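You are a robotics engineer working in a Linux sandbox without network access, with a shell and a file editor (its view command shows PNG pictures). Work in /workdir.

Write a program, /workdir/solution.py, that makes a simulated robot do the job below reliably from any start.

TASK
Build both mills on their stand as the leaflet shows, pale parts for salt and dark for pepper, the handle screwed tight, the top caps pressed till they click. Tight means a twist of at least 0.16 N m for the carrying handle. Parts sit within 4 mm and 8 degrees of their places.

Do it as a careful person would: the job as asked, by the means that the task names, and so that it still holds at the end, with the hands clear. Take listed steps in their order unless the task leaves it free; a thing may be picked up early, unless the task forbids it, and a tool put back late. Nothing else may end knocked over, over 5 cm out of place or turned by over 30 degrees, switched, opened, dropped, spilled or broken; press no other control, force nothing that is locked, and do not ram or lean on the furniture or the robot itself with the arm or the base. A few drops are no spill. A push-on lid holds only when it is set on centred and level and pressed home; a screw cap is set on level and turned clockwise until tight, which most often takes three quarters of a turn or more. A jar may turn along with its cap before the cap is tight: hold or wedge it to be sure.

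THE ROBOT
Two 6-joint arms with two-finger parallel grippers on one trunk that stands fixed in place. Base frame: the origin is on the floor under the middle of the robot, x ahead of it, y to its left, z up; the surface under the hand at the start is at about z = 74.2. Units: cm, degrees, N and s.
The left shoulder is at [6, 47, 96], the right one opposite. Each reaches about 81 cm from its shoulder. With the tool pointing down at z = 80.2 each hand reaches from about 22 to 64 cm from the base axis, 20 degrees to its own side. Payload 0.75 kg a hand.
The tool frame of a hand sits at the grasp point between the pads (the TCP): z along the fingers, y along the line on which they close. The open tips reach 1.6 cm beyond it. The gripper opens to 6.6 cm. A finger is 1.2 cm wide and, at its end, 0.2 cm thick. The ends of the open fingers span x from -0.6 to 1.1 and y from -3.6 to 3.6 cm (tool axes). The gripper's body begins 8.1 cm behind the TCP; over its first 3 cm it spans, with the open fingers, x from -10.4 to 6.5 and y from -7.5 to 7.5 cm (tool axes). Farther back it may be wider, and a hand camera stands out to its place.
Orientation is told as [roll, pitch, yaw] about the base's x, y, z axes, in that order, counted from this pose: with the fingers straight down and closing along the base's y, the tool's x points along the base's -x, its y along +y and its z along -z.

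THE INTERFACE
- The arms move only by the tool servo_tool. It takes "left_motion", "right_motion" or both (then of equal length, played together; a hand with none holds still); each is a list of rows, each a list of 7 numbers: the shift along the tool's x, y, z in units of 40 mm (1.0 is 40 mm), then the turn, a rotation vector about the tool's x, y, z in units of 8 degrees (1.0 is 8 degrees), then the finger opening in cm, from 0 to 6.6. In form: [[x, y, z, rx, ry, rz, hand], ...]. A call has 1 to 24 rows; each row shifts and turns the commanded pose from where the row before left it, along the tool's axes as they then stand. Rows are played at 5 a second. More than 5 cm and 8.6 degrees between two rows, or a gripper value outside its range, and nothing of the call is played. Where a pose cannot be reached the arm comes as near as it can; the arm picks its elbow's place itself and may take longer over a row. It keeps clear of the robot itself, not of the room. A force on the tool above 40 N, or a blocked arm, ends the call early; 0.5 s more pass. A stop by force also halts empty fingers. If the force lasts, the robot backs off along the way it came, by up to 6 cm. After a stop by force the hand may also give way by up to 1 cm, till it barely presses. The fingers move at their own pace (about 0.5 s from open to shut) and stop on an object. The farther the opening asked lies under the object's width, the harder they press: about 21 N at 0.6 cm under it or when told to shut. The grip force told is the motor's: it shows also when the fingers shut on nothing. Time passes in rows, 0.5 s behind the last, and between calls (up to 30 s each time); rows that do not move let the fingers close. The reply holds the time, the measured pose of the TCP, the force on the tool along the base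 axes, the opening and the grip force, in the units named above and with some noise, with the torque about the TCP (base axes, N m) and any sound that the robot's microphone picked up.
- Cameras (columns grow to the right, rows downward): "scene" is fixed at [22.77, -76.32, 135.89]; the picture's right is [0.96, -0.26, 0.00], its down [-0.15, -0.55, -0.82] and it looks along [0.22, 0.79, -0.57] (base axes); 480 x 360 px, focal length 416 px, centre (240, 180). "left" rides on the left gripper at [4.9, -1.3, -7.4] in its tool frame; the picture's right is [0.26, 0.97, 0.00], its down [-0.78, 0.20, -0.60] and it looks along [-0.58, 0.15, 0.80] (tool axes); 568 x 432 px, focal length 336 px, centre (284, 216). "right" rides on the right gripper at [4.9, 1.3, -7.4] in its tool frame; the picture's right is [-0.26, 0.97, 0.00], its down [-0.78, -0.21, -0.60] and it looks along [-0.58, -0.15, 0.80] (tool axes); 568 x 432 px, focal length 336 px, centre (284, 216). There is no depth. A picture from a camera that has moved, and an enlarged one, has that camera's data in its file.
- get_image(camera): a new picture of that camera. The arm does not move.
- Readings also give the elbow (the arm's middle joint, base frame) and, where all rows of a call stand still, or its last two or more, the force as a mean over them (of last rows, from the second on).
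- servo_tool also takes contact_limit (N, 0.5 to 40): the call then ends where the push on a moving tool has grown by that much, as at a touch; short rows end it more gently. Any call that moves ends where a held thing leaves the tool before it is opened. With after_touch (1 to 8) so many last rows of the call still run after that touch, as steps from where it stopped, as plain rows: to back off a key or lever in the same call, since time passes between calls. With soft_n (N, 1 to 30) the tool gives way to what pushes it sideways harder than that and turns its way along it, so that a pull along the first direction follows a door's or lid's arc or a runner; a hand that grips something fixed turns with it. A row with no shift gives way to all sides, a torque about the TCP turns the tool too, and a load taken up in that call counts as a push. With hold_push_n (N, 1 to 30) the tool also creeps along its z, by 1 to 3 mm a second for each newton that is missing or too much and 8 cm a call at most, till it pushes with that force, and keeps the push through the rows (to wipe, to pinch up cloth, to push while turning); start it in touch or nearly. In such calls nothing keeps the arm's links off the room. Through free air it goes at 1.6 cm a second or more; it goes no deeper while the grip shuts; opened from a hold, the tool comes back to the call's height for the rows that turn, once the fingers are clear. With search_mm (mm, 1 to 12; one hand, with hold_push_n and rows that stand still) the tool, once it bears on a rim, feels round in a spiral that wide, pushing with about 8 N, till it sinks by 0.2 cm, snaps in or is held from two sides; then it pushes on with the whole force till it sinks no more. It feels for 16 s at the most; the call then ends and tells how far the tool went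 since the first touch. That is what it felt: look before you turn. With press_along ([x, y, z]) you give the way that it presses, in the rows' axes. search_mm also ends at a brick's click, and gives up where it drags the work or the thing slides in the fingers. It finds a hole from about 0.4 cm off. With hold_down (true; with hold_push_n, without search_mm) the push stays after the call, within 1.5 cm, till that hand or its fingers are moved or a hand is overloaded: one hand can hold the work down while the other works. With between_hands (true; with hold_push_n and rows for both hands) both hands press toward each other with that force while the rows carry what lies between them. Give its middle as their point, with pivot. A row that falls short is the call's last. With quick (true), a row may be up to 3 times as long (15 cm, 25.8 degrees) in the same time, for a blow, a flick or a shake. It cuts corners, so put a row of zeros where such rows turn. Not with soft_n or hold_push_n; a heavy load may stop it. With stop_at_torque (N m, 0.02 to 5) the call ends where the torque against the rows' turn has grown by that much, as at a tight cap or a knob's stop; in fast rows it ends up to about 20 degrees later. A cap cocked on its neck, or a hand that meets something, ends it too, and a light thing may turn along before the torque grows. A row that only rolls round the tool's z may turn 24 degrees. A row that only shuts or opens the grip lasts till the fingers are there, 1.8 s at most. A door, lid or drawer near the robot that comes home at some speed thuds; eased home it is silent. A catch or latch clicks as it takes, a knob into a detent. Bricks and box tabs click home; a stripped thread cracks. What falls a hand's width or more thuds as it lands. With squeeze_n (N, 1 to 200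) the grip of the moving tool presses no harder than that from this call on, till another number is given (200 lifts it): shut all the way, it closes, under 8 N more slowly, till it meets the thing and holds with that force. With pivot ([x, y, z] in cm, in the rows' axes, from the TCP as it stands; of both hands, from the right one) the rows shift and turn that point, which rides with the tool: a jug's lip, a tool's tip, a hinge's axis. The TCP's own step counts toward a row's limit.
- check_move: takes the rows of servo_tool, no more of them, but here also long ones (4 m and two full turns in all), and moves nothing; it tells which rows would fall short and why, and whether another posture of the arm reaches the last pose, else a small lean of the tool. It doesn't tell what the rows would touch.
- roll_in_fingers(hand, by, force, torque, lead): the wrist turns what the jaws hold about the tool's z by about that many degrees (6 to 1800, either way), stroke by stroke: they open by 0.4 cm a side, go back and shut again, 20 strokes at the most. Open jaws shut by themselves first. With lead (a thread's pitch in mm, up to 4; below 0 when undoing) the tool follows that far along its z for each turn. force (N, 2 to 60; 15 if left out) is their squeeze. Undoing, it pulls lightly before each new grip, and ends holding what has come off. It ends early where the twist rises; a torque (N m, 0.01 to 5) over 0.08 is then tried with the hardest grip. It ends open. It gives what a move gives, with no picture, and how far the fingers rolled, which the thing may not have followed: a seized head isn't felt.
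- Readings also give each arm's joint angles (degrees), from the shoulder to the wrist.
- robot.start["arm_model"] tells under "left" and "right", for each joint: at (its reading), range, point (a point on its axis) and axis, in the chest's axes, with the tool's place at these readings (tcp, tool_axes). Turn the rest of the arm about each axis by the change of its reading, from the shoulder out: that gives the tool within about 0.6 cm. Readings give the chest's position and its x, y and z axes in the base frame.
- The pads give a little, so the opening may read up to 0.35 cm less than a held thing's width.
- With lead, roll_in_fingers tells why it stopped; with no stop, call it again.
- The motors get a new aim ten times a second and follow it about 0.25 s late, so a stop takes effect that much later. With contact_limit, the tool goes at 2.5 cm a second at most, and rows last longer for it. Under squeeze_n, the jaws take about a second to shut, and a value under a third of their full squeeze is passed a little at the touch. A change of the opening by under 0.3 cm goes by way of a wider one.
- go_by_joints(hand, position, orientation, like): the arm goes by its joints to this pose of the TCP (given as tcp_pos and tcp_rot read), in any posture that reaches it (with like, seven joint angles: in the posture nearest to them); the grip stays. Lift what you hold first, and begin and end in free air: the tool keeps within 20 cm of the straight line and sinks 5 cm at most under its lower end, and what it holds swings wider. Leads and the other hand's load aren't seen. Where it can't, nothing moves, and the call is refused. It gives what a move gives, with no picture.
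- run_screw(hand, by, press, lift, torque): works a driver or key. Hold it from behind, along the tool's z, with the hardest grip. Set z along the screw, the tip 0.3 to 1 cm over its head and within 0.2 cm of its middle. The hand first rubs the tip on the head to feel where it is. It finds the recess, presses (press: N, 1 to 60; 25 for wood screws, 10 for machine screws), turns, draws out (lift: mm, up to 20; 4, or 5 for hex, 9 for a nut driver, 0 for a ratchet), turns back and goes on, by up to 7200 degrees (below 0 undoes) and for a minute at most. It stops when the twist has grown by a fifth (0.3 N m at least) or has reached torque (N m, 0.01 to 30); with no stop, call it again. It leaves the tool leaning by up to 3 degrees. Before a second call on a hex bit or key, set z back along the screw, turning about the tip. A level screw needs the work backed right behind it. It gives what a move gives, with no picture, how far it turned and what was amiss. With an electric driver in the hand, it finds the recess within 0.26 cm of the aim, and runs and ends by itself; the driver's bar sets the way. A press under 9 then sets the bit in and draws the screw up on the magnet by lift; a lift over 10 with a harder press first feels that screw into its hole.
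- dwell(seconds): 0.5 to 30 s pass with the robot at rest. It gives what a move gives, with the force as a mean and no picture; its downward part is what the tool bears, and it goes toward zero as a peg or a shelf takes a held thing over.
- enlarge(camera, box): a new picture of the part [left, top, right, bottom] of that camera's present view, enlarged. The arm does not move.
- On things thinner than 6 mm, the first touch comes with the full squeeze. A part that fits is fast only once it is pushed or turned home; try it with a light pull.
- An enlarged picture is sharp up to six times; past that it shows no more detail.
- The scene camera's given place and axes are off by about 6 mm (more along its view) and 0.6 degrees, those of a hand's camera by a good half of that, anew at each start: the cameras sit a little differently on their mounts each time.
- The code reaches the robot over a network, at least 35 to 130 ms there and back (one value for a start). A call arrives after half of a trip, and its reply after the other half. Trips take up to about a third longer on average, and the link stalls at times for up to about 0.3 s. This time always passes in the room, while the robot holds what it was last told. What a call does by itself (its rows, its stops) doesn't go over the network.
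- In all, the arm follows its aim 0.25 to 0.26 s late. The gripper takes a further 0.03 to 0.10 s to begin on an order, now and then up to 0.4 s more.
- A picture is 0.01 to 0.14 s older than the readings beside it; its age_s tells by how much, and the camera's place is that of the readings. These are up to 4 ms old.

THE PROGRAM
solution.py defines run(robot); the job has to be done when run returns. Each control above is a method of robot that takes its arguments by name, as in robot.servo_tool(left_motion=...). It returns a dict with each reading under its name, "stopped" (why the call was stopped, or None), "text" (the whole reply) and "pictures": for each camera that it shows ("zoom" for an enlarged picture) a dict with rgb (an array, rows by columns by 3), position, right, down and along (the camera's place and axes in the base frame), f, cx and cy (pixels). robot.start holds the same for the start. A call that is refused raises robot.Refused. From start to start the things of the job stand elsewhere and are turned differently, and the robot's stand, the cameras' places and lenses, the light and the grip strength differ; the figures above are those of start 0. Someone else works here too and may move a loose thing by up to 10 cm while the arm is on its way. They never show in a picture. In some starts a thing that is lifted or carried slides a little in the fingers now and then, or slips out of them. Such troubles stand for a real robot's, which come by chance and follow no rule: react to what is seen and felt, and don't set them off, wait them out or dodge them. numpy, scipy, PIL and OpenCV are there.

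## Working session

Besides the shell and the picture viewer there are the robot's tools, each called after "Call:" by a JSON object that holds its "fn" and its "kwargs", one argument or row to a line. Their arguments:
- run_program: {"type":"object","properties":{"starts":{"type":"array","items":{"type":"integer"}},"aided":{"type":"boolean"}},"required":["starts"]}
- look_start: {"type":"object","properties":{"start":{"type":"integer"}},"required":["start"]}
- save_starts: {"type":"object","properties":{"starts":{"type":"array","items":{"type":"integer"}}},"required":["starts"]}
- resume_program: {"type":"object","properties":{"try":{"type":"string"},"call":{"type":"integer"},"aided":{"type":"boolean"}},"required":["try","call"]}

Start 0 reads:
t: 0.0
left_tcp_pos: [32.35, 14.45, 105.51]
left_tcp_rot: [0.4, 0.4, 0.0]
left_ft_force: [0.2, 0.7, -0.4]
left_ft_torque: [0.05, 0.01, -0.01]
left_width: 6.58
left_grasp_force: 0.1
left_joint angles: [51.0, 12.1, 0.0, 75.1, 0.1, 93.3, 50.9]
left_elbow: [13.87, 37.56, 124.13]
right_tcp_pos: [37.67, -23.21, 98.22]
right_tcp_rot: [-0.5, 0.5, 0.1]
right_ft_force: [-0.6, 0.5, -0.5]
right_ft_torque: [0.04, 0.0, 0.01]
right_width: 6.58
right_grasp_force: 0.0
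right_joint angles: [37.0, 9.0, 0.0, 93.5, -0.1, 78.2, 36.8]
right_elbow: [14.48, -40.34, 124.73]
chest position: [-0.01, 0.0, 96.0]
chest axes: [[1.0, 0.0, 0.0], [0.0, 1.0, 0.0], [0.0, 0.0, 1.0]]
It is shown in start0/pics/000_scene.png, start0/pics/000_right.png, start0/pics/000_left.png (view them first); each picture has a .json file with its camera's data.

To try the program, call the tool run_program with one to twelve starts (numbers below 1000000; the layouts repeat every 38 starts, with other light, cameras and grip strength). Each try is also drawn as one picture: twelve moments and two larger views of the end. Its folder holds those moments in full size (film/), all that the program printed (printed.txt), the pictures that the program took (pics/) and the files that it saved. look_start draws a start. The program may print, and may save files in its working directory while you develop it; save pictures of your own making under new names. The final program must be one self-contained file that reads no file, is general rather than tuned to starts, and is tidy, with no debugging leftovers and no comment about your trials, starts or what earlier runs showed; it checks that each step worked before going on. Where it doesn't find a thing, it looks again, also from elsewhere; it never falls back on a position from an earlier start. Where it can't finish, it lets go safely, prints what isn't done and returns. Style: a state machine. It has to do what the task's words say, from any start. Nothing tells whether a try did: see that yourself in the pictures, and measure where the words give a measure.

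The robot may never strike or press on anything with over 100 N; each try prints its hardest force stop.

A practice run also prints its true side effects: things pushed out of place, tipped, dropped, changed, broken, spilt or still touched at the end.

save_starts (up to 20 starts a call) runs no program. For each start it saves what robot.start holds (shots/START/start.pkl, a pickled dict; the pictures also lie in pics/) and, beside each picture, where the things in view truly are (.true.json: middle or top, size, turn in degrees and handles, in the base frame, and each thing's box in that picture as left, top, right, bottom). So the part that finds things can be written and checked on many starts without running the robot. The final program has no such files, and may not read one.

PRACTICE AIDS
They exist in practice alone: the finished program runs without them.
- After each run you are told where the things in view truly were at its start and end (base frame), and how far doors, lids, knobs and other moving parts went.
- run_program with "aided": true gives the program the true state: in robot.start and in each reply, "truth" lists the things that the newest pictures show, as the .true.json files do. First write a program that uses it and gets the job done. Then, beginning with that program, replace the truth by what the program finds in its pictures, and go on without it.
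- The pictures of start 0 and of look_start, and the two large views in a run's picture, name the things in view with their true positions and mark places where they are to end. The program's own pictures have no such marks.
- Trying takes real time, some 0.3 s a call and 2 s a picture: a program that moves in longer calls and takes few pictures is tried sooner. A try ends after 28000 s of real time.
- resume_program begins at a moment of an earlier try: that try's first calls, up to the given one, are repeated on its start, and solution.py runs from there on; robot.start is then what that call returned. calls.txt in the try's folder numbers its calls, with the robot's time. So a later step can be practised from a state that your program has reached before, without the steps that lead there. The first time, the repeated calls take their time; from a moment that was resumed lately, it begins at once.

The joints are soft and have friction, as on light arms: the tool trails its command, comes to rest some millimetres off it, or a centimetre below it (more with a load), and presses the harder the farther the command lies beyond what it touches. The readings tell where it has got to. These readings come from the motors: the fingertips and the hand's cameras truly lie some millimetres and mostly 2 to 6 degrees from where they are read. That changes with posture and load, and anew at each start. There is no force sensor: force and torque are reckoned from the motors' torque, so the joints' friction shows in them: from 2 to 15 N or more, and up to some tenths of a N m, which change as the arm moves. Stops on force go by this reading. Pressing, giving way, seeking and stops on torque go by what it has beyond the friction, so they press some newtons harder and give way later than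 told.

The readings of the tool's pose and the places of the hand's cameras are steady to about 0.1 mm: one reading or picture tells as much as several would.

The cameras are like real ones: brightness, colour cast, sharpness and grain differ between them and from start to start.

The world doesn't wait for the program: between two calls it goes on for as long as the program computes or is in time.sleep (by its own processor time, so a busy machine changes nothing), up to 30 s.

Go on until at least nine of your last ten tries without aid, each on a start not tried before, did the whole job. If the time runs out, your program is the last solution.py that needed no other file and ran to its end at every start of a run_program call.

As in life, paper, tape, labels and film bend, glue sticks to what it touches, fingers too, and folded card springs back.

```bash
cd /workdir; ls -laR . | head -50; cat start0/pics/*.json; nproc; free -g; python3 -V; python3 -c "import cv2, scipy, numpy; print(cv2.__version__, scipy.__version__, numpy.__version__)"
```

```text
.:
total 16
drwxr-xr-x  4 agent agent 4096 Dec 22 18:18 .
drwxr-xr-x 22 root  root  4096 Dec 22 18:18 ..
drwxr-xr-x  2 agent agent 4096 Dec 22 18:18 pics
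drwxr-xr-x  3 agent agent 4096 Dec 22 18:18 start0

./pics:
total 8
drwxr-xr-x 2 agent agent 4096 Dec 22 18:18 .
drwxr-xr-x 4 agent agent 4096 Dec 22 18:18 ..

./start0:
total 12
drwxr-xr-x 3 agent agent 4096 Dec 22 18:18 .
drwxr-xr-x 4 agent agent 4096 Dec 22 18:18 ..
drwxr-xr-x 2 agent agent 4096 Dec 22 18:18 pics

./start0/pics:
total 912
drwxr-xr-x 2 agent agent   4096 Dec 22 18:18 .
drwxr-xr-x 3 agent agent   4096 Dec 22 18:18 ..
-rw-r--r-- 1 agent agent    195 Jan  1  1970 000_left.json
-rw-r--r-- 1 agent agent 309888 Jan  1  1970 000_left.png
-rw-r--r-- 1 agent agent    199 Jan  1  1970 000_right.json
-rw-r--r-- 1 agent agent 321812 Jan  1  1970 000_right.png
-rw-r--r-- 1 agent agent    197 Jan  1  1970 000_scene.json
-rw-r--r-- 1 agent agent 277132 Jan  1  1970 000_scene.png
{"position": [27.53, 13.19, 112.95], "right": [-0.2556, 0.9668, 0.0072], "down": [0.7801, 0.2018, 0.5923], "along": [0.5711, 0.157, -0.8058], "f": 336.2, "cx": 284.0, "cy": 216.0, "age_s": 0.045}{"position": [32.85, -21.91, 105.62], "right": [0.2539, 0.9671, -0.0127], "down": [0.7815, -0.1975, 0.5918], "along": [0.5699, -0.1602, -0.8059], "f": 336.2, "cx": 284.0, "cy": 216.0, "age_s": 0.031}{"position": [22.77, -76.32, 135.89], "right": [0.9646, -0.2636, 0.0], "down": [-0.1504, -0.5505, -0.8212], "along": [0.2165, 0.7922, -0.5706], "f": 415.5, "cx": 240.0, "cy": 180.0, "age_s": 0.059}2
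               total        used        free      shared  buff/cache   available
Mem:               3           0           3           0           0           3
Swap:              0           0           0
Python 3.13.15
4.12.0 1.16.1 2.3.5
```

View /workdir/start0/pics/000_scene.png

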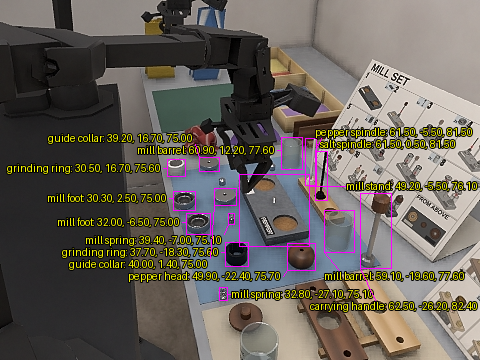

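View /workdir/start0/pics/000_right.png

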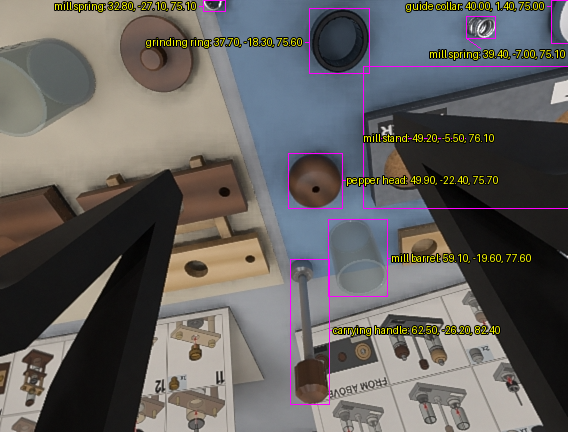

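View /workdir/start0/pics/000_left.png

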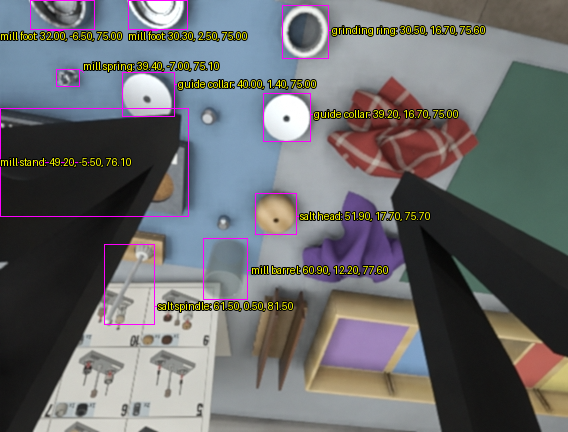

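Call:
{"fn": "save_starts", "kwargs": {
  "starts": [0,1,2,3,4,5,6,7,8,9,10,11,12,13,14,15,16,17,18,19]
}}

```text
shots/0: start.pkl, pics/000_scene.true.json, pics/000_right.true.json, pics/000_left.true.json
shots/1: start.pkl, pics/000_scene.true.json, pics/000_right.true.json, pics/000_left.true.json
shots/2: start.pkl, pics/000_scene.true.json, pics/000_right.true.json, pics/000_left.true.json
shots/3: start.pkl, pics/000_scene.true.json, pics/000_right.true.json, pics/000_left.true.json
shots/4: start.pkl, pics/000_scene.true.json, pics/000_right.true.json, pics/000_left.true.json
shots/5: start.pkl, pics/000_scene.true.json, pics/000_right.true.json, pics/000_left.true.json
shots/6: start.pkl, pics/000_scene.true.json, pics/000_right.true.json, pics/000_left.true.json
shots/7: start.pkl, pics/000_scene.true.json, pics/000_right.true.json, pics/000_left.true.json
shots/8: start.pkl, pics/000_scene.true.json, pics/000_right.true.json, pics/000_left.true.json
shots/9: start.pkl, pics/000_scene.true.json, pics/000_right.true.json, pics/000_left.true.json
shots/10: start.pkl, pics/000_scene.true.json, pics/000_right.true.json, pics/000_left.true.json
shots/11: start.pkl, pics/000_scene.true.json, pics/000_right.true.json, pics/000_left.true.json
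shots/12: start.pkl, pics/000_scene.true.json, pics/000_right.true.json, pics/000_left.true.json
shots/13: start.pkl, pics/000_scene.true.json, pics/000_right.true.json, pics/000_left.true.json
shots/14: start.pkl, pics/000_scene.true.json, pics/000_right.true.json, pics/000_left.true.json
shots/15: start.pkl, pics/000_scene.true.json, pics/000_right.true.json, pics/000_left.true.json
shots/16: start.pkl, pics/000_scene.true.json, pics/000_right.true.json, pics/000_left.true.json
shots/17: start.pkl, pics/000_scene.true.json, pics/000_right.true.json, pics/000_left.true.json
shots/18: start.pkl, pics/000_scene.true.json, pics/000_right.true.json, pics/000_left.true.json
shots/19: start.pkl, pics/000_scene.true.json, pics/000_right.true.json, pics/000_left.true.json
```

Call:
{"fn": "look_start", "kwargs": {
  "start": 1
}}

```text
t: 0.0
left_tcp_pos: [35.02, 5.04, 101.41]
left_tcp_rot: [0.6, 0.5, 0.0]
left_ft_force: [0.5, -0.3, 0.6]
left_ft_torque: [0.03, 0.04, 0.01]
left_width: 6.61
left_grasp_force: 0.0
left_joint angles: [55.3, 33.5, 0.0, 49.5, 0.1, 97.7, 55.3]
left_elbow: [18.18, 29.61, 117.48]
right_tcp_pos: [33.26, -25.39, 108.98]
right_tcp_rot: [-0.3, 0.5, 0.1]
right_ft_force: [-0.4, 0.5, -0.2]
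right_ft_torque: [0.02, 0.03, 0.0]
right_width: 6.61
right_grasp_force: 0.1
right_joint angles: [38.4, -1.6, 0.0, 86.2, 0.1, 96.0, 38.3]
right_elbow: [10.05, -43.77, 126.43]
chest position: [0.02, -0.01, 96.0]
chest axes: [[1.0, 0.0004, 0.0], [-0.0004, 1.0, 0.0], [0.0, 0.0, 1.0]]
pictures: runs/002_start1/pics/000_scene.png, runs/002_start1/pics/000_right.png, runs/002_start1/pics/000_left.png
```

```bash
cd /workdir; ls -R shots/0; cat shots/0/pics/000_scene.true.json; echo; cat shots/0/pics/000_left.true.json; echo; python3 -c "
import pickle
d=pickle.load(open('shots/0/start.pkl','rb'))
for k,v in d.items():
    if k=='pictures':
        for c,p in v.items(): print(c,{a:(b if a!='rgb' else b.shape) for a,b in p.items()})
    else: print(repr(k),v)
"
```

```text
shots/0:
pics
start.pkl

shots/0/pics:
000_left.json
000_left.png
000_left.true.json
000_right.json
000_right.png
000_right.true.json
000_scene.json
000_scene.png
000_scene.true.json
{"time_s": 0.0, "things": [{"name": "mill stand", "centre": [49.2, -5.5, 76.1], "size": [22.4, 9.5, 4.0], "yaw": -90.0, "tilt": 0, "foot_top_z": [74.1, 78.1], "box": [239, 174, 309, 246]}, {"name": "mill foot", "centre": [30.3, 2.5, 75.0], "size": [5.2, 5.2, 1.8], "yaw": -44.0, "tilt": 0, "foot_top_z": [74.1, 75.9], "box": [173, 191, 195, 210]}, {"name": "salt spindle", "centre": [61.5, 0.5, 81.5], "size": [2.6, 2.6, 13.6], "yaw": -90.0, "tilt": 0, "foot_top_z": [74.7, 88.3], "box": [305, 138, 316, 185]}, {"name": "mill spring", "centre": [39.4, -7.0, 75.1], "size": [1.4, 1.4, 2.0], "yaw": -65.0, "tilt": 0, "foot_top_z": [74.1, 76.1], "box": [228, 213, 234, 224]}, {"name": "grinding ring", "centre": [30.5, 16.7, 75.6], "size": [4.4, 4.4, 2.8], "yaw": -164.0, "tilt": 0, "foot_top_z": [74.1, 77.0], "box": [167, 159, 185, 176]}, {"name":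 "mill barrel", "centre": [60.9, 12.2, 77.6], "size": [5.2, 5.2, 7.0], "yaw": -173.0, "tilt": 0, "foot_top_z": [74.1, 81.1], "box": [281, 137, 302, 169]}, {"name": "guide collar", "centre": [39.2, 16.7, 75.0], "size": [5.2, 5.2, 1.6], "yaw": -98.0, "tilt": 0, "foot_top_z": [74.1, 75.8], "box": [199, 157, 219, 171]}, {"name": "salt head", "centre": [51.9, 17.7, 75.7], "size": [5.4, 5.4, 3.2], "yaw": -77.0, "tilt": 3, "foot_top_z": [73.9, 77.5]}, {"name": "mill foot", "centre": [32.0, -6.5, 75.0], "size": [5.2, 5.2, 1.8], "yaw": -90.0, "tilt": 0, "foot_top_z": [74.1, 75.9], "box": [186, 213, 210, 234]}, {"name": "pepper spindle", "centre": [61.5, -5.5, 81.5], "size": [2.6, 2.6, 13.6], "yaw": -90.0, "tilt": 0, "foot_top_z": [74.7, 88.3], "box": [315, 151, 327, 200]}, {"name": "mill spring", "centre": [32.8, -27.1, 75.1], "size": [1.4, 1.4, 2.0], "yaw": 34.0, "tilt": 0, "foot_top_z": [74.1, 76.1], "box": [219, 287, 227, 300]}, {"name": "grinding ring", "centre": [37.7, -18.3, 75.6], "size": [4.4, 4.4, 2.8], "yaw": 87.0, "tilt": 0, "foot_top_z": [74.2, 77.0], "box": [225, 242, 248, 266]}, {"name": "mill barrel", "centre": [59.1, -19.6, 77.6], "size": [5.2, 5.2, 7.0], "yaw": -67.0, "tilt": 0, "foot_top_z": [74.1, 81.1], "box": [324, 210, 354, 252]}, {"name": "guide collar", "centre": [40.0, 1.4, 75.0], "size": [5.2, 5.2, 1.6], "yaw": -4.0, "tilt": 0, "foot_top_z": [74.2, 75.8], "box": [214, 188, 236, 205]}, {"name": "pepper head", "centre": [49.9, -22.4, 75.7], "size": [5.4, 5.4, 3.2], "yaw": 89.0, "tilt": 0, "foot_top_z": [74.1, 77.3], "box": [287, 243, 315, 270]}, {"name": "carrying handle", "centre": [62.5, -26.2, 82.4], "size": [3.0, 3.0, 16.5], "yaw": -108.0, "tilt": 0, "foot_top_z": [74.1, 90.6], "box": [360, 193, 391, 268]}]}
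{"time_s": 0.0, "things": [{"name": "mill stand", "centre": [49.2, -5.5, 76.1], "size": [22.4, 9.5, 4.0], "yaw": -90.0, "tilt": 0, "foot_top_z": [74.1, 78.1], "box": [0, 108, 188, 216]}, {"name": "mill foot", "centre": [30.3, 2.5, 75.0], "size": [5.2, 5.2, 1.8], "yaw": -44.0, "tilt": 0, "foot_top_z": [74.1, 75.9], "box": [128, 0, 187, 29]}, {"name": "salt spindle", "centre": [61.5, 0.5, 81.5], "size": [2.6, 2.6, 13.6], "yaw": -90.0, "tilt": 0, "foot_top_z": [74.7, 88.3], "box": [104, 244, 154, 324]}, {"name": "mill spring", "centre": [39.4, -7.0, 75.1], "size": [1.4, 1.4, 2.0], "yaw": -65.0, "tilt": 0, "foot_top_z": [74.1, 76.1], "box": [56, 69, 79, 86]}, {"name": "grinding ring", "centre": [30.5, 16.7, 75.6], "size": [4.4, 4.4, 2.8], "yaw": -164.0, "tilt": 0, "foot_top_z": [74.1, 77.0], "box": [282, 5, 328, 58]}, {"name": "mill barrel", "centre": [60.9, 12.2, 77.6], "size": [5.2, 5.2, 7.0], "yaw": -173.0, "tilt": 0, "foot_top_z": [74.1, 81.1], "box": [203, 238, 247, 299]}, {"name": "guide collar", "centre": [39.2, 16.7, 75.0], "size": [5.2, 5.2, 1.6], "yaw": -98.0, "tilt": 0, "foot_top_z": [74.1, 75.8], "box": [263, 93, 310, 141]}, {"name": "salt head", "centre": [51.9, 17.7, 75.7], "size": [5.4, 5.4, 3.2], "yaw": -77.0, "tilt": 3, "foot_top_z": [73.9, 77.5], "box": [255, 193, 296, 234]}, {"name": "mill foot", "centre": [32.0, -6.5, 75.0], "size": [5.2, 5.2, 1.8], "yaw": -90.0, "tilt": 0, "foot_top_z": [74.1, 75.9], "box": [30, 0, 94, 29]}, {"name": "pepper spindle", "centre": [61.5, -5.5, 81.5], "size": [2.6, 2.6, 13.6], "yaw": -90.0, "tilt": 0, "foot_top_z": [74.7, 88.3]}, {"name": "mill spring", "centre": [32.8, -27.1, 75.1], "size": [1.4, 1.4, 2.0], "yaw": 34.0, "tilt": 0, "foot_top_z": [74.1, 76.1]}, {"name": "grinding ring", "centre": [37.7, -18.3, 75.6], "size":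 [4.4, 4.4, 2.8], "yaw": 87.0, "tilt": 0, "foot_top_z": [74.2, 77.0]}, {"name": "mill barrel", "centre": [59.1, -19.6, 77.6], "size": [5.2, 5.2, 7.0], "yaw": -67.0, "tilt": 0, "foot_top_z": [74.1, 81.1]}, {"name": "guide collar", "centre": [40.0, 1.4, 75.0], "size": [5.2, 5.2, 1.6], "yaw": -4.0, "tilt": 0, "foot_top_z": [74.2, 75.8], "box": [122, 72, 174, 116]}, {"name": "pepper head", "centre": [49.9, -22.4, 75.7], "size": [5.4, 5.4, 3.2], "yaw": 89.0, "tilt": 0, "foot_top_z": [74.1, 77.3]}, {"name": "carrying handle", "centre": [62.5, -26.2, 82.4], "size": [3.0, 3.0, 16.5], "yaw": -108.0, "tilt": 0, "foot_top_z": [74.1, 90.6]}]}
'stopped' None
'text' t: 0.0
left_tcp_pos: [32.35, 14.45, 105.51]
left_tcp_rot: [0.4, 0.4, 0.0]
left_ft_force: [0.2, 0.7, -0.4]
left_ft_torque: [0.05, 0.01, -0.01]
left_width: 6.58
left_grasp_force: 0.1
left_joint angles: [51.0, 12.1, 0.0, 75.1, 0.1, 93.3, 50.9]
left_elbow: [13.87, 37.56, 124.13]
right_tcp_pos: [37.67, -23.21, 98.22]
right_tcp_rot: [-0.5, 0.5, 0.1]
right_ft_force: [-0.6, 0.5, -0.5]
right_ft_torque: [0.04, 0.0, 0.01]
right_width: 6.58
right_grasp_force: 0.0
right_joint angles: [37.0, 9.0, 0.0, 93.5, -0.1, 78.2, 36.8]
right_elbow: [14.48, -40.34, 124.73]
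chest position: [-0.01, 0.0, 96.0]
chest axes: [[1.0, 0.0, 0.0], [0.0, 1.0, 0.0], [0.0, 0.0, 1.0]]
't' 0.0
'left_tcp_pos' [32.35, 14.45, 105.51]
'left_tcp_rot' [0.4, 0.4, 0.0]
'left_ft_force' [0.2, 0.7, -0.4]
'left_ft_torque' [0.05, 0.01, -0.01]
'left_width' 6.58
'left_grasp_force' 0.1
'left_joint angles' [51.0, 12.1, 0.0, 75.1, 0.1, 93.3, 50.9]
'left_elbow' [13.87, 37.56, 124.13]
'right_tcp_pos' [37.67, -23.21, 98.22]
'right_tcp_rot' [-0.5, 0.5, 0.1]
'right_ft_force' [-0.6, 0.5, -0.5]
'right_ft_torque' [0.04, 0.0, 0.01]
'right_width' 6.58
'right_grasp_force' 0.0
'right_joint angles' [37.0, 9.0, 0.0, 93.5, -0.1, 78.2, 36.8]
'right_elbow' [14.48, -40.34, 124.73]
'chest position' [-0.01, 0.0, 96.0]
'chest axes' [[1.0, 0.0, 0.0], [0.0, 1.0, 0.0], [0.0, 0.0, 1.0]]
scene {'position': array([ 22.77, -76.32, 135.89]), 'right': array([ 0.9646, -0.2636,  0.    ]), 'down': array([-0.1504, -0.5505, -0.8212]), 'along': array([ 0.2165,  0.7922, -0.5706]), 'f': 415.5, 'cx': 240.0, 'cy': 180.0, 'age_s': 0.059, 'rgb': (360, 480, 3)}
right {'position': array([ 32.85, -21.91, 105.62]), 'right': array([ 0.2539,  0.9671, -0.0127]), 'down': array([ 0.7815, -0.1975,  0.5918]), 'along': array([ 0.5699, -0.1602, -0.8059]), 'f': 336.2, 'cx': 284.0, 'cy': 216.0, 'age_s': 0.031, 'rgb': (432, 568, 3)}
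left {'position': array([ 27.53,  13.19, 112.95]), 'right': array([-0.2556,  0.9668,  0.0072]), 'down': array([0.7801, 0.2018, 0.5923]), 'along': array([ 0.5711,  0.157 , -0.8058]), 'f': 336.2, 'cx': 284.0, 'cy': 216.0, 'age_s': 0.045, 'rgb': (432, 568, 3)}
'arm_model' {'left': {'at': [51.0, 12.14, 0.0, 75.13, 0.06, 93.33, 50.94], 'range': [[-175.0, 175.0], [-104.0, 70.0], [0.0, 0.0], [2.0, 178.0], [-175.0, 175.0], [-105.0, 126.0], [-175.0, 175.0]], 'point': [[6.0, 47.0, -4.8], [6.0, 47.0, 0.0], [6.0, 47.0, 0.0], [13.63, 37.57, 28.08], [26.21, 22.05, 29.03], [32.49, 14.29, 29.5], [32.41, 14.36, 19.03]], 'axis': [[0.0, 0.0, -1.0], [0.7771, 0.6293, 0.0], [0.0, 0.0, 0.0], [0.7771, 0.6293, 0.0], [-0.6286, 0.7763, -0.0476], [0.7772, 0.6293, -0.0011], [0.0075, -0.0075, 0.9999]], 'slides': [False, False, False, False, False, False, False], 'tcp': [32.35, 14.44, 9.53], 'tool_axes': [[-1.0, 0.0002, 0.0067], [0.0003, 1.0, 0.0075], [-0.0067, 0.0075, -0.9999]]}, 'right': {'at': [36.98, 9.03, 0.0, 93.48, -0.09, 78.22, 36.82], 'range': [[-175.0, 175.0], [-104.0, 70.0], [0.0, 0.0], [2.0, 178.0], [-175.0, 175.0], [-105.0, 126.0], [-175.0, 175.0]], 'point': [[6.0, -47.0, -4.81], [6.0, -47.0, 0.0], [6.0, -47.0, 0.0], [14.46, -40.63, 28.69], [30.06, -28.88, 24.36], [37.86, -23.01, 22.19], [37.76, -23.11, 11.72]], 'axis': [[0.0, 0.0, 1.0], [-0.6015, 0.7989, 0.0], [0.0, 0.0, 0.0], [-0.6015, 0.7989, 0.0], [0.7799, 0.5872, -0.2166], [-0.6017, 0.7987, -0.0015], [-0.0092, -0.0088, -0.9999]], 'slides': [False, False, False, False, False, False, False], 'tcp': [37.68, -23.19, 2.22], 'tool_axes': [[-1.0, -0.0022, 0.0084], [-0.0022, 1.0, -0.0088], [-0.0084, -0.0088, -0.9999]]}}
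```

View /workdir/runs/002_start1/pics/000_scene.png

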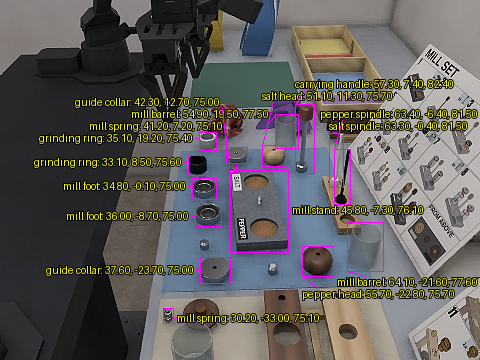

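Call:
{"fn": "save_starts", "kwargs": {
  "starts": [20,21,22,23,24,25,26,27,28,29,30,31,32,33,34,35,36,37]
}}

```text
shots/20: start.pkl, pics/000_scene.true.json, pics/000_right.true.json, pics/000_left.true.json
shots/21: start.pkl, pics/000_scene.true.json, pics/000_right.true.json, pics/000_left.true.json
shots/22: start.pkl, pics/000_scene.true.json, pics/000_right.true.json, pics/000_left.true.json
shots/23: start.pkl, pics/000_scene.true.json, pics/000_right.true.json, pics/000_left.true.json
shots/24: start.pkl, pics/000_scene.true.json, pics/000_right.true.json, pics/000_left.true.json
shots/25: start.pkl, pics/000_scene.true.json, pics/000_right.true.json, pics/000_left.true.json
shots/26: start.pkl, pics/000_scene.true.json, pics/000_right.true.json, pics/000_left.true.json
shots/27: start.pkl, pics/000_scene.true.json, pics/000_right.true.json, pics/000_left.true.json
shots/28: start.pkl, pics/000_scene.true.json, pics/000_right.true.json, pics/000_left.true.json
shots/29: start.pkl, pics/000_scene.true.json, pics/000_right.true.json, pics/000_left.true.json
shots/30: start.pkl, pics/000_scene.true.json, pics/000_right.true.json, pics/000_left.true.json
shots/31: start.pkl, pics/000_scene.true.json, pics/000_right.true.json, pics/000_left.true.json
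shots/32: start.pkl, pics/000_scene.true.json, pics/000_right.true.json, pics/000_left.true.json
shots/33: start.pkl, pics/000_scene.true.json, pics/000_right.true.json, pics/000_left.true.json
shots/34: start.pkl, pics/000_scene.true.json, pics/000_right.true.json, pics/000_left.true.json
shots/35: start.pkl, pics/000_scene.true.json, pics/000_right.true.json, pics/000_left.true.json
shots/36: start.pkl, pics/000_scene.true.json, pics/000_right.true.json, pics/000_left.true.json
shots/37: start.pkl, pics/000_scene.true.json, pics/000_right.true.json, pics/000_left.true.json
```

```bash
cd /workdir; cat > solution.py <<'E'
import numpy as np, os
from PIL import Image
def run(robot):
    print(os.getcwd(), [k for k in dir(robot) if not k.startswith('_')])
    r=robot.get_image(camera='scene'); print(r['text'])
    for i,b in enumerate([[340,50,480,180],[320,100,440,200],[380,120,480,270],[330,60,410,130],[400,70,480,150],[160,140,320,270],[280,130,400,280]]):
        r=robot.enlarge(camera='scene',box=b)
        print(r['text'], r['pictures']['zoom']['rgb'].shape)
E
python3 - <<'E'
import json,glob
for s in range(38):
    d=json.load(open(f'/workdir/shots/{s}/pics/000_scene.true.json'))
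    print(s,' '.join(f"{t['name'].split()[-1][:4]}({t['centre'][0]:.0f},{t['centre'][1]:.0f})" for t in d['things']), 'standyaw',d['things'][0]['yaw'], d['things'][0]['foot_top_z'])
E
```

```text
0 stan(49,-6) foot(30,2) spin(62,0) spri(39,-7) ring(30,17) barr(61,12) coll(39,17) head(52,18) foot(32,-6) spin(62,-6) spri(33,-27) ring(38,-18) barr(59,-20) coll(40,1) head(50,-22) hand(62,-26) standyaw -90.0 [74.1, 78.1]
1 stan(46,-7) foot(35,-0) spin(63,-0) spri(41,7) ring(35,19) barr(55,20) coll(42,13) head(51,11) foot(36,-9) spin(63,-6) spri(30,-33) ring(33,8) barr(64,-22) coll(38,-24) head(56,-23) hand(57,7) standyaw -88.0 [74.1, 78.1]
2 stan(44,-0) foot(42,25) spin(56,3) spri(32,-13) ring(31,22) barr(54,14) coll(44,17) head(54,22) foot(31,-1) spin(57,-2) spri(27,-9) barr(56,-20) coll(39,-20) head(48,-18) hand(58,-8) cap(35,14) standyaw -90.0 [74.1, 78.1]
3 stan(49,-6) foot(51,-23) spin(60,0) spri(38,-10) ring(33,10) barr(61,10) coll(42,15) head(52,12) foot(38,-2) spin(60,-6) spri(65,-10) ring(31,-25) barr(60,-23) coll(42,-25) head(34,-16) hand(40,7) standyaw -90.0 [74.1, 78.1]
4 stan(49,4) foot(33,14) spin(59,11) spri(36,6) ring(35,29) barr(63,20) coll(43,22) head(51,30) foot(38,-2) spin(59,5) spri(36,20) ring(34,-13) barr(61,-14) coll(42,-13) head(50,-12) hand(62,-7) standyaw -90.0 [74.1, 78.1]
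5 stan(49,-4) foot(32,3) spin(59,1) spri(32,-15) ring(35,13) barr(61,11) coll(42,14) head(52,18) foot(39,5) spin(61,-4) spri(38,-14) ring(30,-22) barr(61,-20) coll(36,-6) head(37,-24) hand(50,-23) standyaw -90.0 [74.1, 78.1]
6 stan(44,2) foot(31,5) spin(56,6) spri(33,16) ring(30,24) barr(54,22) coll(38,19) head(46,18) foot(27,-3) spin(56,-0) spri(29,-12) ring(28,-20) barr(54,-16) coll(37,-19) head(46,-17) hand(35,-12) standyaw -89.0 [74.1, 78.1]
7 stan(50,-7) foot(34,0) spin(60,-0) spri(38,-7) ring(64,16) barr(60,9) coll(41,16) head(52,20) foot(32,-16) spin(62,-6) spri(38,-14) ring(34,-22) barr(65,-20) coll(41,-25) head(53,-24) hand(49,11) standyaw -86.0 [74.1, 78.1]
8 stan(50,-10) foot(38,-5) spin(61,-4) spri(35,1) ring(34,10) barr(58,12) coll(42,11) head(51,6) foot(35,-16) spin(60,-10) ring(34,-28) barr(62,-31) coll(42,-30) head(53,-28) hand(59,-21) cap(40,-17) standyaw -88.0 [74.1, 78.1]
9 stan(50,5) foot(33,9) spin(63,10) spri(35,16) ring(35,21) barr(64,20) coll(44,27) head(55,23) foot(34,-8) spin(63,4) spri(35,-3) ring(34,-16) barr(66,-12) coll(42,-15) head(53,-12) hand(62,-2) standyaw -94.0 [74.1, 78.1]
10 stan(47,-4) foot(30,1) spin(57,0) spri(27,-10) ring(28,12) barr(54,19) coll(37,12) head(48,11) foot(36,-7) spin(56,-6) spri(35,-28) ring(30,-19) barr(55,-23) coll(38,-21) head(47,-22) hand(56,-12) standyaw -88.0 [74.1, 78.1]
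11 stan(47,-5) foot(36,-2) spin(59,4) spri(29,-6) ring(33,7) barr(61,14) coll(43,16) head(51,19) foot(35,-10) spin(58,-2) spri(30,-16) ring(33,-24) barr(61,-18) coll(44,-21) head(52,-21) hand(57,-8) standyaw -86.0 [74.1, 78.1]
12 stan(48,-5) foot(33,-1) spin(66,-0) spri(40,-4) ring(32,14) barr(60,12) coll(40,14) head(51,11) foot(36,-15) spin(66,-6) spri(39,0) ring(32,-26) barr(63,-20) coll(44,-22) head(54,-22) hand(57,-4) standyaw -90.0 [74.1, 78.1]
13 stan(48,-4) foot(32,2) spin(61,3) spri(38,-2) ring(32,17) barr(63,14) coll(41,13) head(50,17) foot(37,-12) spin(61,-3) spri(41,-28) ring(35,-25) barr(59,-23) coll(43,-22) head(52,-26) hand(60,-16) standyaw -86.0 [74.1, 78.1]
14 stan(50,-3) foot(38,2) spin(63,-1) spri(30,2) ring(32,17) barr(60,15) coll(41,16) head(50,14) foot(33,-9) spin(63,-7) spri(41,-32) ring(35,-19) barr(60,-22) coll(42,-22) head(51,-25) hand(62,-13) standyaw -90.0 [74.1, 78.1]
15 stan(50,-4) foot(38,-2) spin(60,1) spri(30,-6) ring(32,10) barr(62,13) coll(40,13) head(52,16) foot(36,-12) spin(61,-5) spri(33,4) ring(34,-25) barr(59,-24) coll(43,-25) head(52,-22) hand(63,-16) standyaw -88.0 [74.1, 78.1]
16 stan(48,6) foot(38,11) spin(58,8) spri(35,18) ring(32,26) barr(51,31) coll(42,24) head(55,23) foot(38,2) spin(59,2) spri(30,6) ring(31,-8) barr(60,-14) coll(44,-14) head(52,-13) hand(59,-4) standyaw -91.0 [74.1, 78.1]
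17 stan(50,1) foot(40,1) spin(62,7) spri(31,23) ring(61,23) barr(62,16) coll(37,20) head(50,20) foot(31,3) spin(63,1) spri(39,-10) ring(32,-8) barr(62,-13) coll(42,-17) head(52,-17) hand(64,-5) standyaw -93.0 [74.1, 78.1]
18 stan(49,-6) foot(38,-2) spin(61,0) spri(67,16) ring(32,16) barr(61,12) coll(40,18) head(53,18) foot(39,-13) spin(60,-6) spri(31,5) ring(35,-22) barr(58,-22) coll(43,-22) head(51,-25) hand(40,8) standyaw -90.0 [74.1, 78.1]
19 stan(48,-6) foot(37,-0) spin(62,1) spri(39,20) ring(34,18) barr(51,20) coll(42,11) head(50,12) foot(34,-10) spin(62,-5) spri(33,7) ring(38,-19) barr(60,-25) coll(41,-26) head(50,-24) hand(59,9) standyaw -86.0 [74.1, 78.1]
20 stan(50,10) foot(39,9) spin(61,11) spri(37,20) ring(32,37) barr(62,19) coll(42,31) head(55,27) foot(39,-0) spin(62,5) spri(32,22) ring(42,-8) barr(64,-9) coll(33,-10) head(54,-6) hand(63,-1) standyaw -96.0 [74.1, 78.1]
21 stan(49,-6) foot(34,6) spin(62,-1) spri(40,-6) ring(32,19) barr(62,20) coll(42,16) head(52,13) foot(34,-16) spin(62,-7) spri(40,-13) ring(34,-25) barr(60,-21) coll(43,-22) head(52,-24) hand(58,9) standyaw -90.0 [74.1, 78.1]
22 stan(51,10) foot(34,24) spin(60,21) spri(40,14) ring(32,32) barr(60,32) coll(42,28) head(50,26) foot(41,7) spin(60,15) spri(33,16) ring(34,-2) barr(62,-7) coll(43,-8) head(53,-10) hand(63,1) standyaw -89.0 [74.1, 78.1]
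23 stan(51,9) foot(61,22) spin(63,14) spri(51,24) ring(35,33) barr(61,31) coll(41,26) head(53,34) foot(31,20) spin(63,8) spri(42,8) ring(32,-4) barr(60,-9) coll(32,4) head(42,-9) hand(63,2) standyaw -91.0 [74.1, 78.1]
24 stan(48,-6) foot(37,-1) spin(63,4) spri(30,-19) ring(33,9) barr(60,11) coll(41,18) head(48,14) foot(36,-11) spin(63,-2) spri(37,-22) ring(32,-24) barr(60,-19) coll(43,-23) head(53,-23) hand(57,-6) standyaw -94.0 [74.1, 78.1]
25 stan(49,-6) foot(33,0) spin(62,-0) spri(33,8) ring(42,12) barr(60,12) coll(48,21) head(52,13) foot(39,-14) spin(62,-6) spri(33,-18) ring(33,-25) barr(59,-22) coll(43,-23) head(50,-21) hand(57,-11) standyaw -90.0 [74.1, 78.1]
26 stan(49,-6) foot(38,2) spin(61,1) spri(34,-23) ring(33,18) barr(60,14) coll(42,12) head(51,13) foot(30,-2) spin(61,-5) spri(35,-27) ring(39,-15) barr(61,-23) coll(31,-13) head(41,-23) hand(62,-11) standyaw -90.0 [74.1, 78.1]
27 stan(48,0) foot(40,22) spin(62,6) spri(32,24) ring(31,16) barr(61,15) coll(53,22) head(37,8) foot(33,-1) spin(62,-0) spri(33,-6) ring(36,-20) barr(60,-16) coll(43,-18) head(51,-19) hand(57,-8) standyaw -89.0 [74.1, 78.1]
28 stan(49,-6) foot(34,1) spin(63,-2) spri(42,-3) ring(32,17) barr(57,17) coll(42,16) head(61,8) foot(37,-11) spin(63,-8) spri(57,-9) ring(32,-19) barr(59,-24) coll(42,-23) head(50,-23) hand(59,-15) standyaw -90.0 [74.1, 78.1]
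29 stan(48,-7) foot(34,4) spin(66,-0) spri(38,-2) ring(41,11) barr(62,8) coll(47,20) head(51,10) foot(34,-15) spin(66,-6) spri(37,-9) ring(34,-24) barr(61,-24) coll(44,-23) head(52,-24) hand(59,-3) standyaw -83.0 [74.1, 78.1]
30 stan(50,-4) foot(38,7) spin(62,-2) spri(30,10) ring(35,19) barr(63,7) coll(44,17) head(56,16) foot(38,-2) spin(61,-8) spri(63,-28) ring(40,-14) barr(59,-23) coll(39,-22) head(48,-21) hand(60,-14) standyaw -90.0 [74.1, 78.1]
31 stan(49,-10) foot(38,-1) spin(62,-4) spri(29,-5) ring(33,7) barr(63,4) coll(42,9) head(57,14) foot(40,-21) spin(62,-10) spri(41,-12) ring(33,-18) barr(61,-24) coll(37,-30) head(49,-30) hand(56,5) standyaw -90.0 [74.1, 78.1]
32 stan(49,-6) foot(31,2) spin(62,1) spri(62,20) ring(37,10) barr(59,10) coll(40,-4) head(46,12) foot(32,-8) spin(62,-5) spri(64,-35) ring(34,-18) barr(60,-23) coll(42,-24) head(51,-24) hand(61,-17) standyaw -90.0 [74.1, 78.1]
33 stan(47,2) foot(31,4) spin(56,7) spri(45,26) ring(28,24) barr(29,12) coll(36,18) head(51,24) foot(32,-8) spin(57,1) spri(34,-2) ring(30,-18) barr(57,-20) coll(37,-16) head(48,-20) hand(58,-5) standyaw -91.0 [74.1, 78.1]
34 stan(50,-6) foot(33,3) spin(60,-1) spri(64,5) ring(33,18) barr(64,11) coll(46,9) head(45,20) foot(35,-9) spin(60,-7) spri(42,-4) ring(34,-23) barr(62,-20) coll(44,-24) head(52,-23) hand(65,-14) standyaw -93.0 [74.1, 78.1]
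35 stan(49,-6) foot(39,4) spin(61,3) spri(29,21) ring(35,12) barr(50,21) coll(42,13) head(55,12) foot(37,-4) spin(62,-3) spri(30,-16) ring(34,-24) barr(60,-23) coll(42,-24) head(50,-25) hand(63,-16) standyaw -90.0 [74.1, 78.1]
36 stan(49,-6) foot(32,2) spin(62,2) spri(52,9) ring(34,12) barr(60,10) coll(43,13) head(56,17) foot(31,-16) spin(62,-4) spri(41,-2) ring(39,-10) barr(59,-24) coll(44,-22) head(51,-23) hand(58,-17) standyaw -90.0 [74.1, 78.1]
37 stan(48,4) foot(34,15) spin(62,10) spri(29,-4) ring(34,25) barr(61,20) coll(48,30) head(49,21) foot(37,4) spin(62,4) spri(30,5) ring(35,-6) barr(59,-12) coll(43,-13) head(51,-13) hand(62,-2) standyaw -85.0 [74.1, 78.1]
```

Call:
{"fn": "run_program", "kwargs": {
  "starts": [0],
  "aided": true
}}

```text
start 0: the program ran to its end; ended at 0 s after 8 calls; force stops 0; side effects: none; picture: runs/004_start0/film.png
truly, at the start (base frame, cm): mill stand middle [49.2, -5.5, 76.1], turned -90.0 degrees; mill foot middle [30.3, 2.5, 75.0], turned -44.0 degrees; salt spindle middle [61.5, 0.5, 81.5], turned -90.0 degrees; mill spring middle [39.4, -7.0, 75.1], turned -65.0 degrees; grinding ring middle [30.5, 16.7, 75.6], turned -164.0 degrees; mill barrel middle [60.9, 12.2, 77.6], turned -173.0 degrees; guide collar middle [39.2, 16.7, 75.0], turned -98.0 degrees; salt head middle [51.9, 17.7, 75.7], turned -77.0 degrees; mill foot middle [32.0, -6.5, 75.0], turned -90.0 degrees; pepper spindle middle [61.5, -5.5, 81.5], turned -90.0 degrees; mill spring middle [32.8, -27.1, 75.1], turned 34.0 degrees; grinding ring middle [37.7, -18.3, 75.6], turned 87.0 degrees; mill barrel middle [59.1, -19.6, 77.6], turned -67.0 degrees; guide collar middle [40.0, 1.4, 75.0], turned -4.0 degrees; pepper head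 middle [49.9, -22.4, 75.7], turned 89.0 degrees; carrying handle middle [62.5, -26.2, 82.4], turned -108.0 degrees
truly, at the end (base frame, cm): mill stand middle [49.2, -5.5, 76.1], turned -90.0 degrees; mill foot middle [30.3, 2.5, 75.0], turned -44.0 degrees; salt spindle middle [61.5, 0.5, 81.5], turned -90.0 degrees; mill spring middle [39.4, -7.0, 75.1], turned -65.0 degrees; grinding ring middle [30.5, 16.7, 75.6], turned -164.0 degrees; mill barrel middle [60.9, 12.2, 77.6], turned -173.0 degrees; guide collar middle [39.2, 16.7, 75.0], turned -98.0 degrees; salt head middle [51.9, 17.7, 75.7], turned -77.0 degrees; mill foot middle [32.0, -6.5, 75.0], turned -90.0 degrees; pepper spindle middle [61.5, -5.5, 81.5], turned -90.0 degrees; mill spring middle [32.8, -27.1, 75.1], turned 34.0 degrees; grinding ring middle [37.7, -18.3, 75.6], turned 87.0 degrees; mill barrel middle [59.1, -19.6, 77.6], turned -67.0 degrees; guide collar middle [40.0, 1.4, 75.0], turned -4.0 degrees; pepper head middle [49.9, -22.4, 75.7], turned 89.0 degrees; carrying handle middle [62.5, -26.2, 82.4], turned -108.0 degrees
/workdir/runs/004_start0 ['Refused', 'start']
taken
2.77 times; it has an f, cx and cy of its own (360, 480, 3)
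3.60 times; it has an f, cx and cy of its own (360, 480, 3)
2.40 times; it has an f, cx and cy of its own (360, 480, 3)
5.14 times; it has an f, cx and cy of its own (360, 480, 3)
4.50 times; it has an f, cx and cy of its own (360, 480, 3)
2.77 times; it has an f, cx and cy of its own (360, 480, 3)
2.40 times; it has an f, cx and cy of its own (360, 480, 3)
```

```bash
cd /workdir; ls -R runs/004_start0; cat runs/004_start0/calls.txt; cat runs/004_start0/pics/*2_zoom.json
```

```text
runs/004_start0:
calls.txt
film
film.png
pics
printed.txt
solution.py

runs/004_start0/film:
00_0s.png
01_0s.png
02_0s.png
03_0s.png
04_0s.png
05_0s.png
06_0s.png
07_0s.png
08_0s.png
09_0s.png
10_0s.png
11_0s.png

runs/004_start0/pics:
000_left.json
000_left.png
000_right.json
000_right.png
000_scene.json
000_scene.png
001_scene.json
001_scene.png
002_zoom.json
002_zoom.png
003_zoom.json
003_zoom.png
004_zoom.json
004_zoom.png
005_zoom.json
005_zoom.png
006_zoom.json
006_zoom.png
007_zoom.json
007_zoom.png
008_zoom.json
008_zoom.png
1 0.1 s get_image
2 0.1 s enlarge
3 0.1 s enlarge
4 0.2 s enlarge
5 0.2 s enlarge
6 0.3 s enlarge
7 0.3 s enlarge
8 0.4 s enlarge
{"position": [22.77, -76.32, 135.89], "right": [0.9646, -0.2636, 0.0], "down": [-0.1504, -0.5505, -0.8212], "along": [0.2165, 0.7922, -0.5706], "f": 1150.6, "cx": -184.6, "cy": 360.0, "age_s": 0.093}
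```

```bash
cd /workdir; mkdir -p tmp; cat > mont.py <<'E'
import sys
from PIL import Image, ImageDraw
def mont(files,out,cols=2,scale=1.0,label=True):
    ims=[Image.open(f).convert('RGB') for f in files]
    w=int(max(i.width for i in ims)*scale); h=int(max(i.height for i in ims)*scale)
    rows=(len(ims)+cols-1)//cols
    M=Image.new('RGB',(w*cols,h*rows))
    for k,(i,f) in enumerate(zip(ims,files)):
        i=i.resize((int(i.width*scale),int(i.height*scale)),Image.LANCZOS)
        if label: ImageDraw.Draw(i).text((3,3),'/'.join(f.split('/')[-3:]),fill=(255,255,0))
        M.paste(i,((k%cols)*w,(k//cols)*h))
    M.save(out)
if __name__=='__main__':
    mont(sys.argv[4:],sys.argv[1],int(sys.argv[2]),float(sys.argv[3]))
E
python3 mont.py tmp/m.png 2 1.5 runs/004_start0/pics/00[2478]_zoom.png
```

```text
(no output)
```

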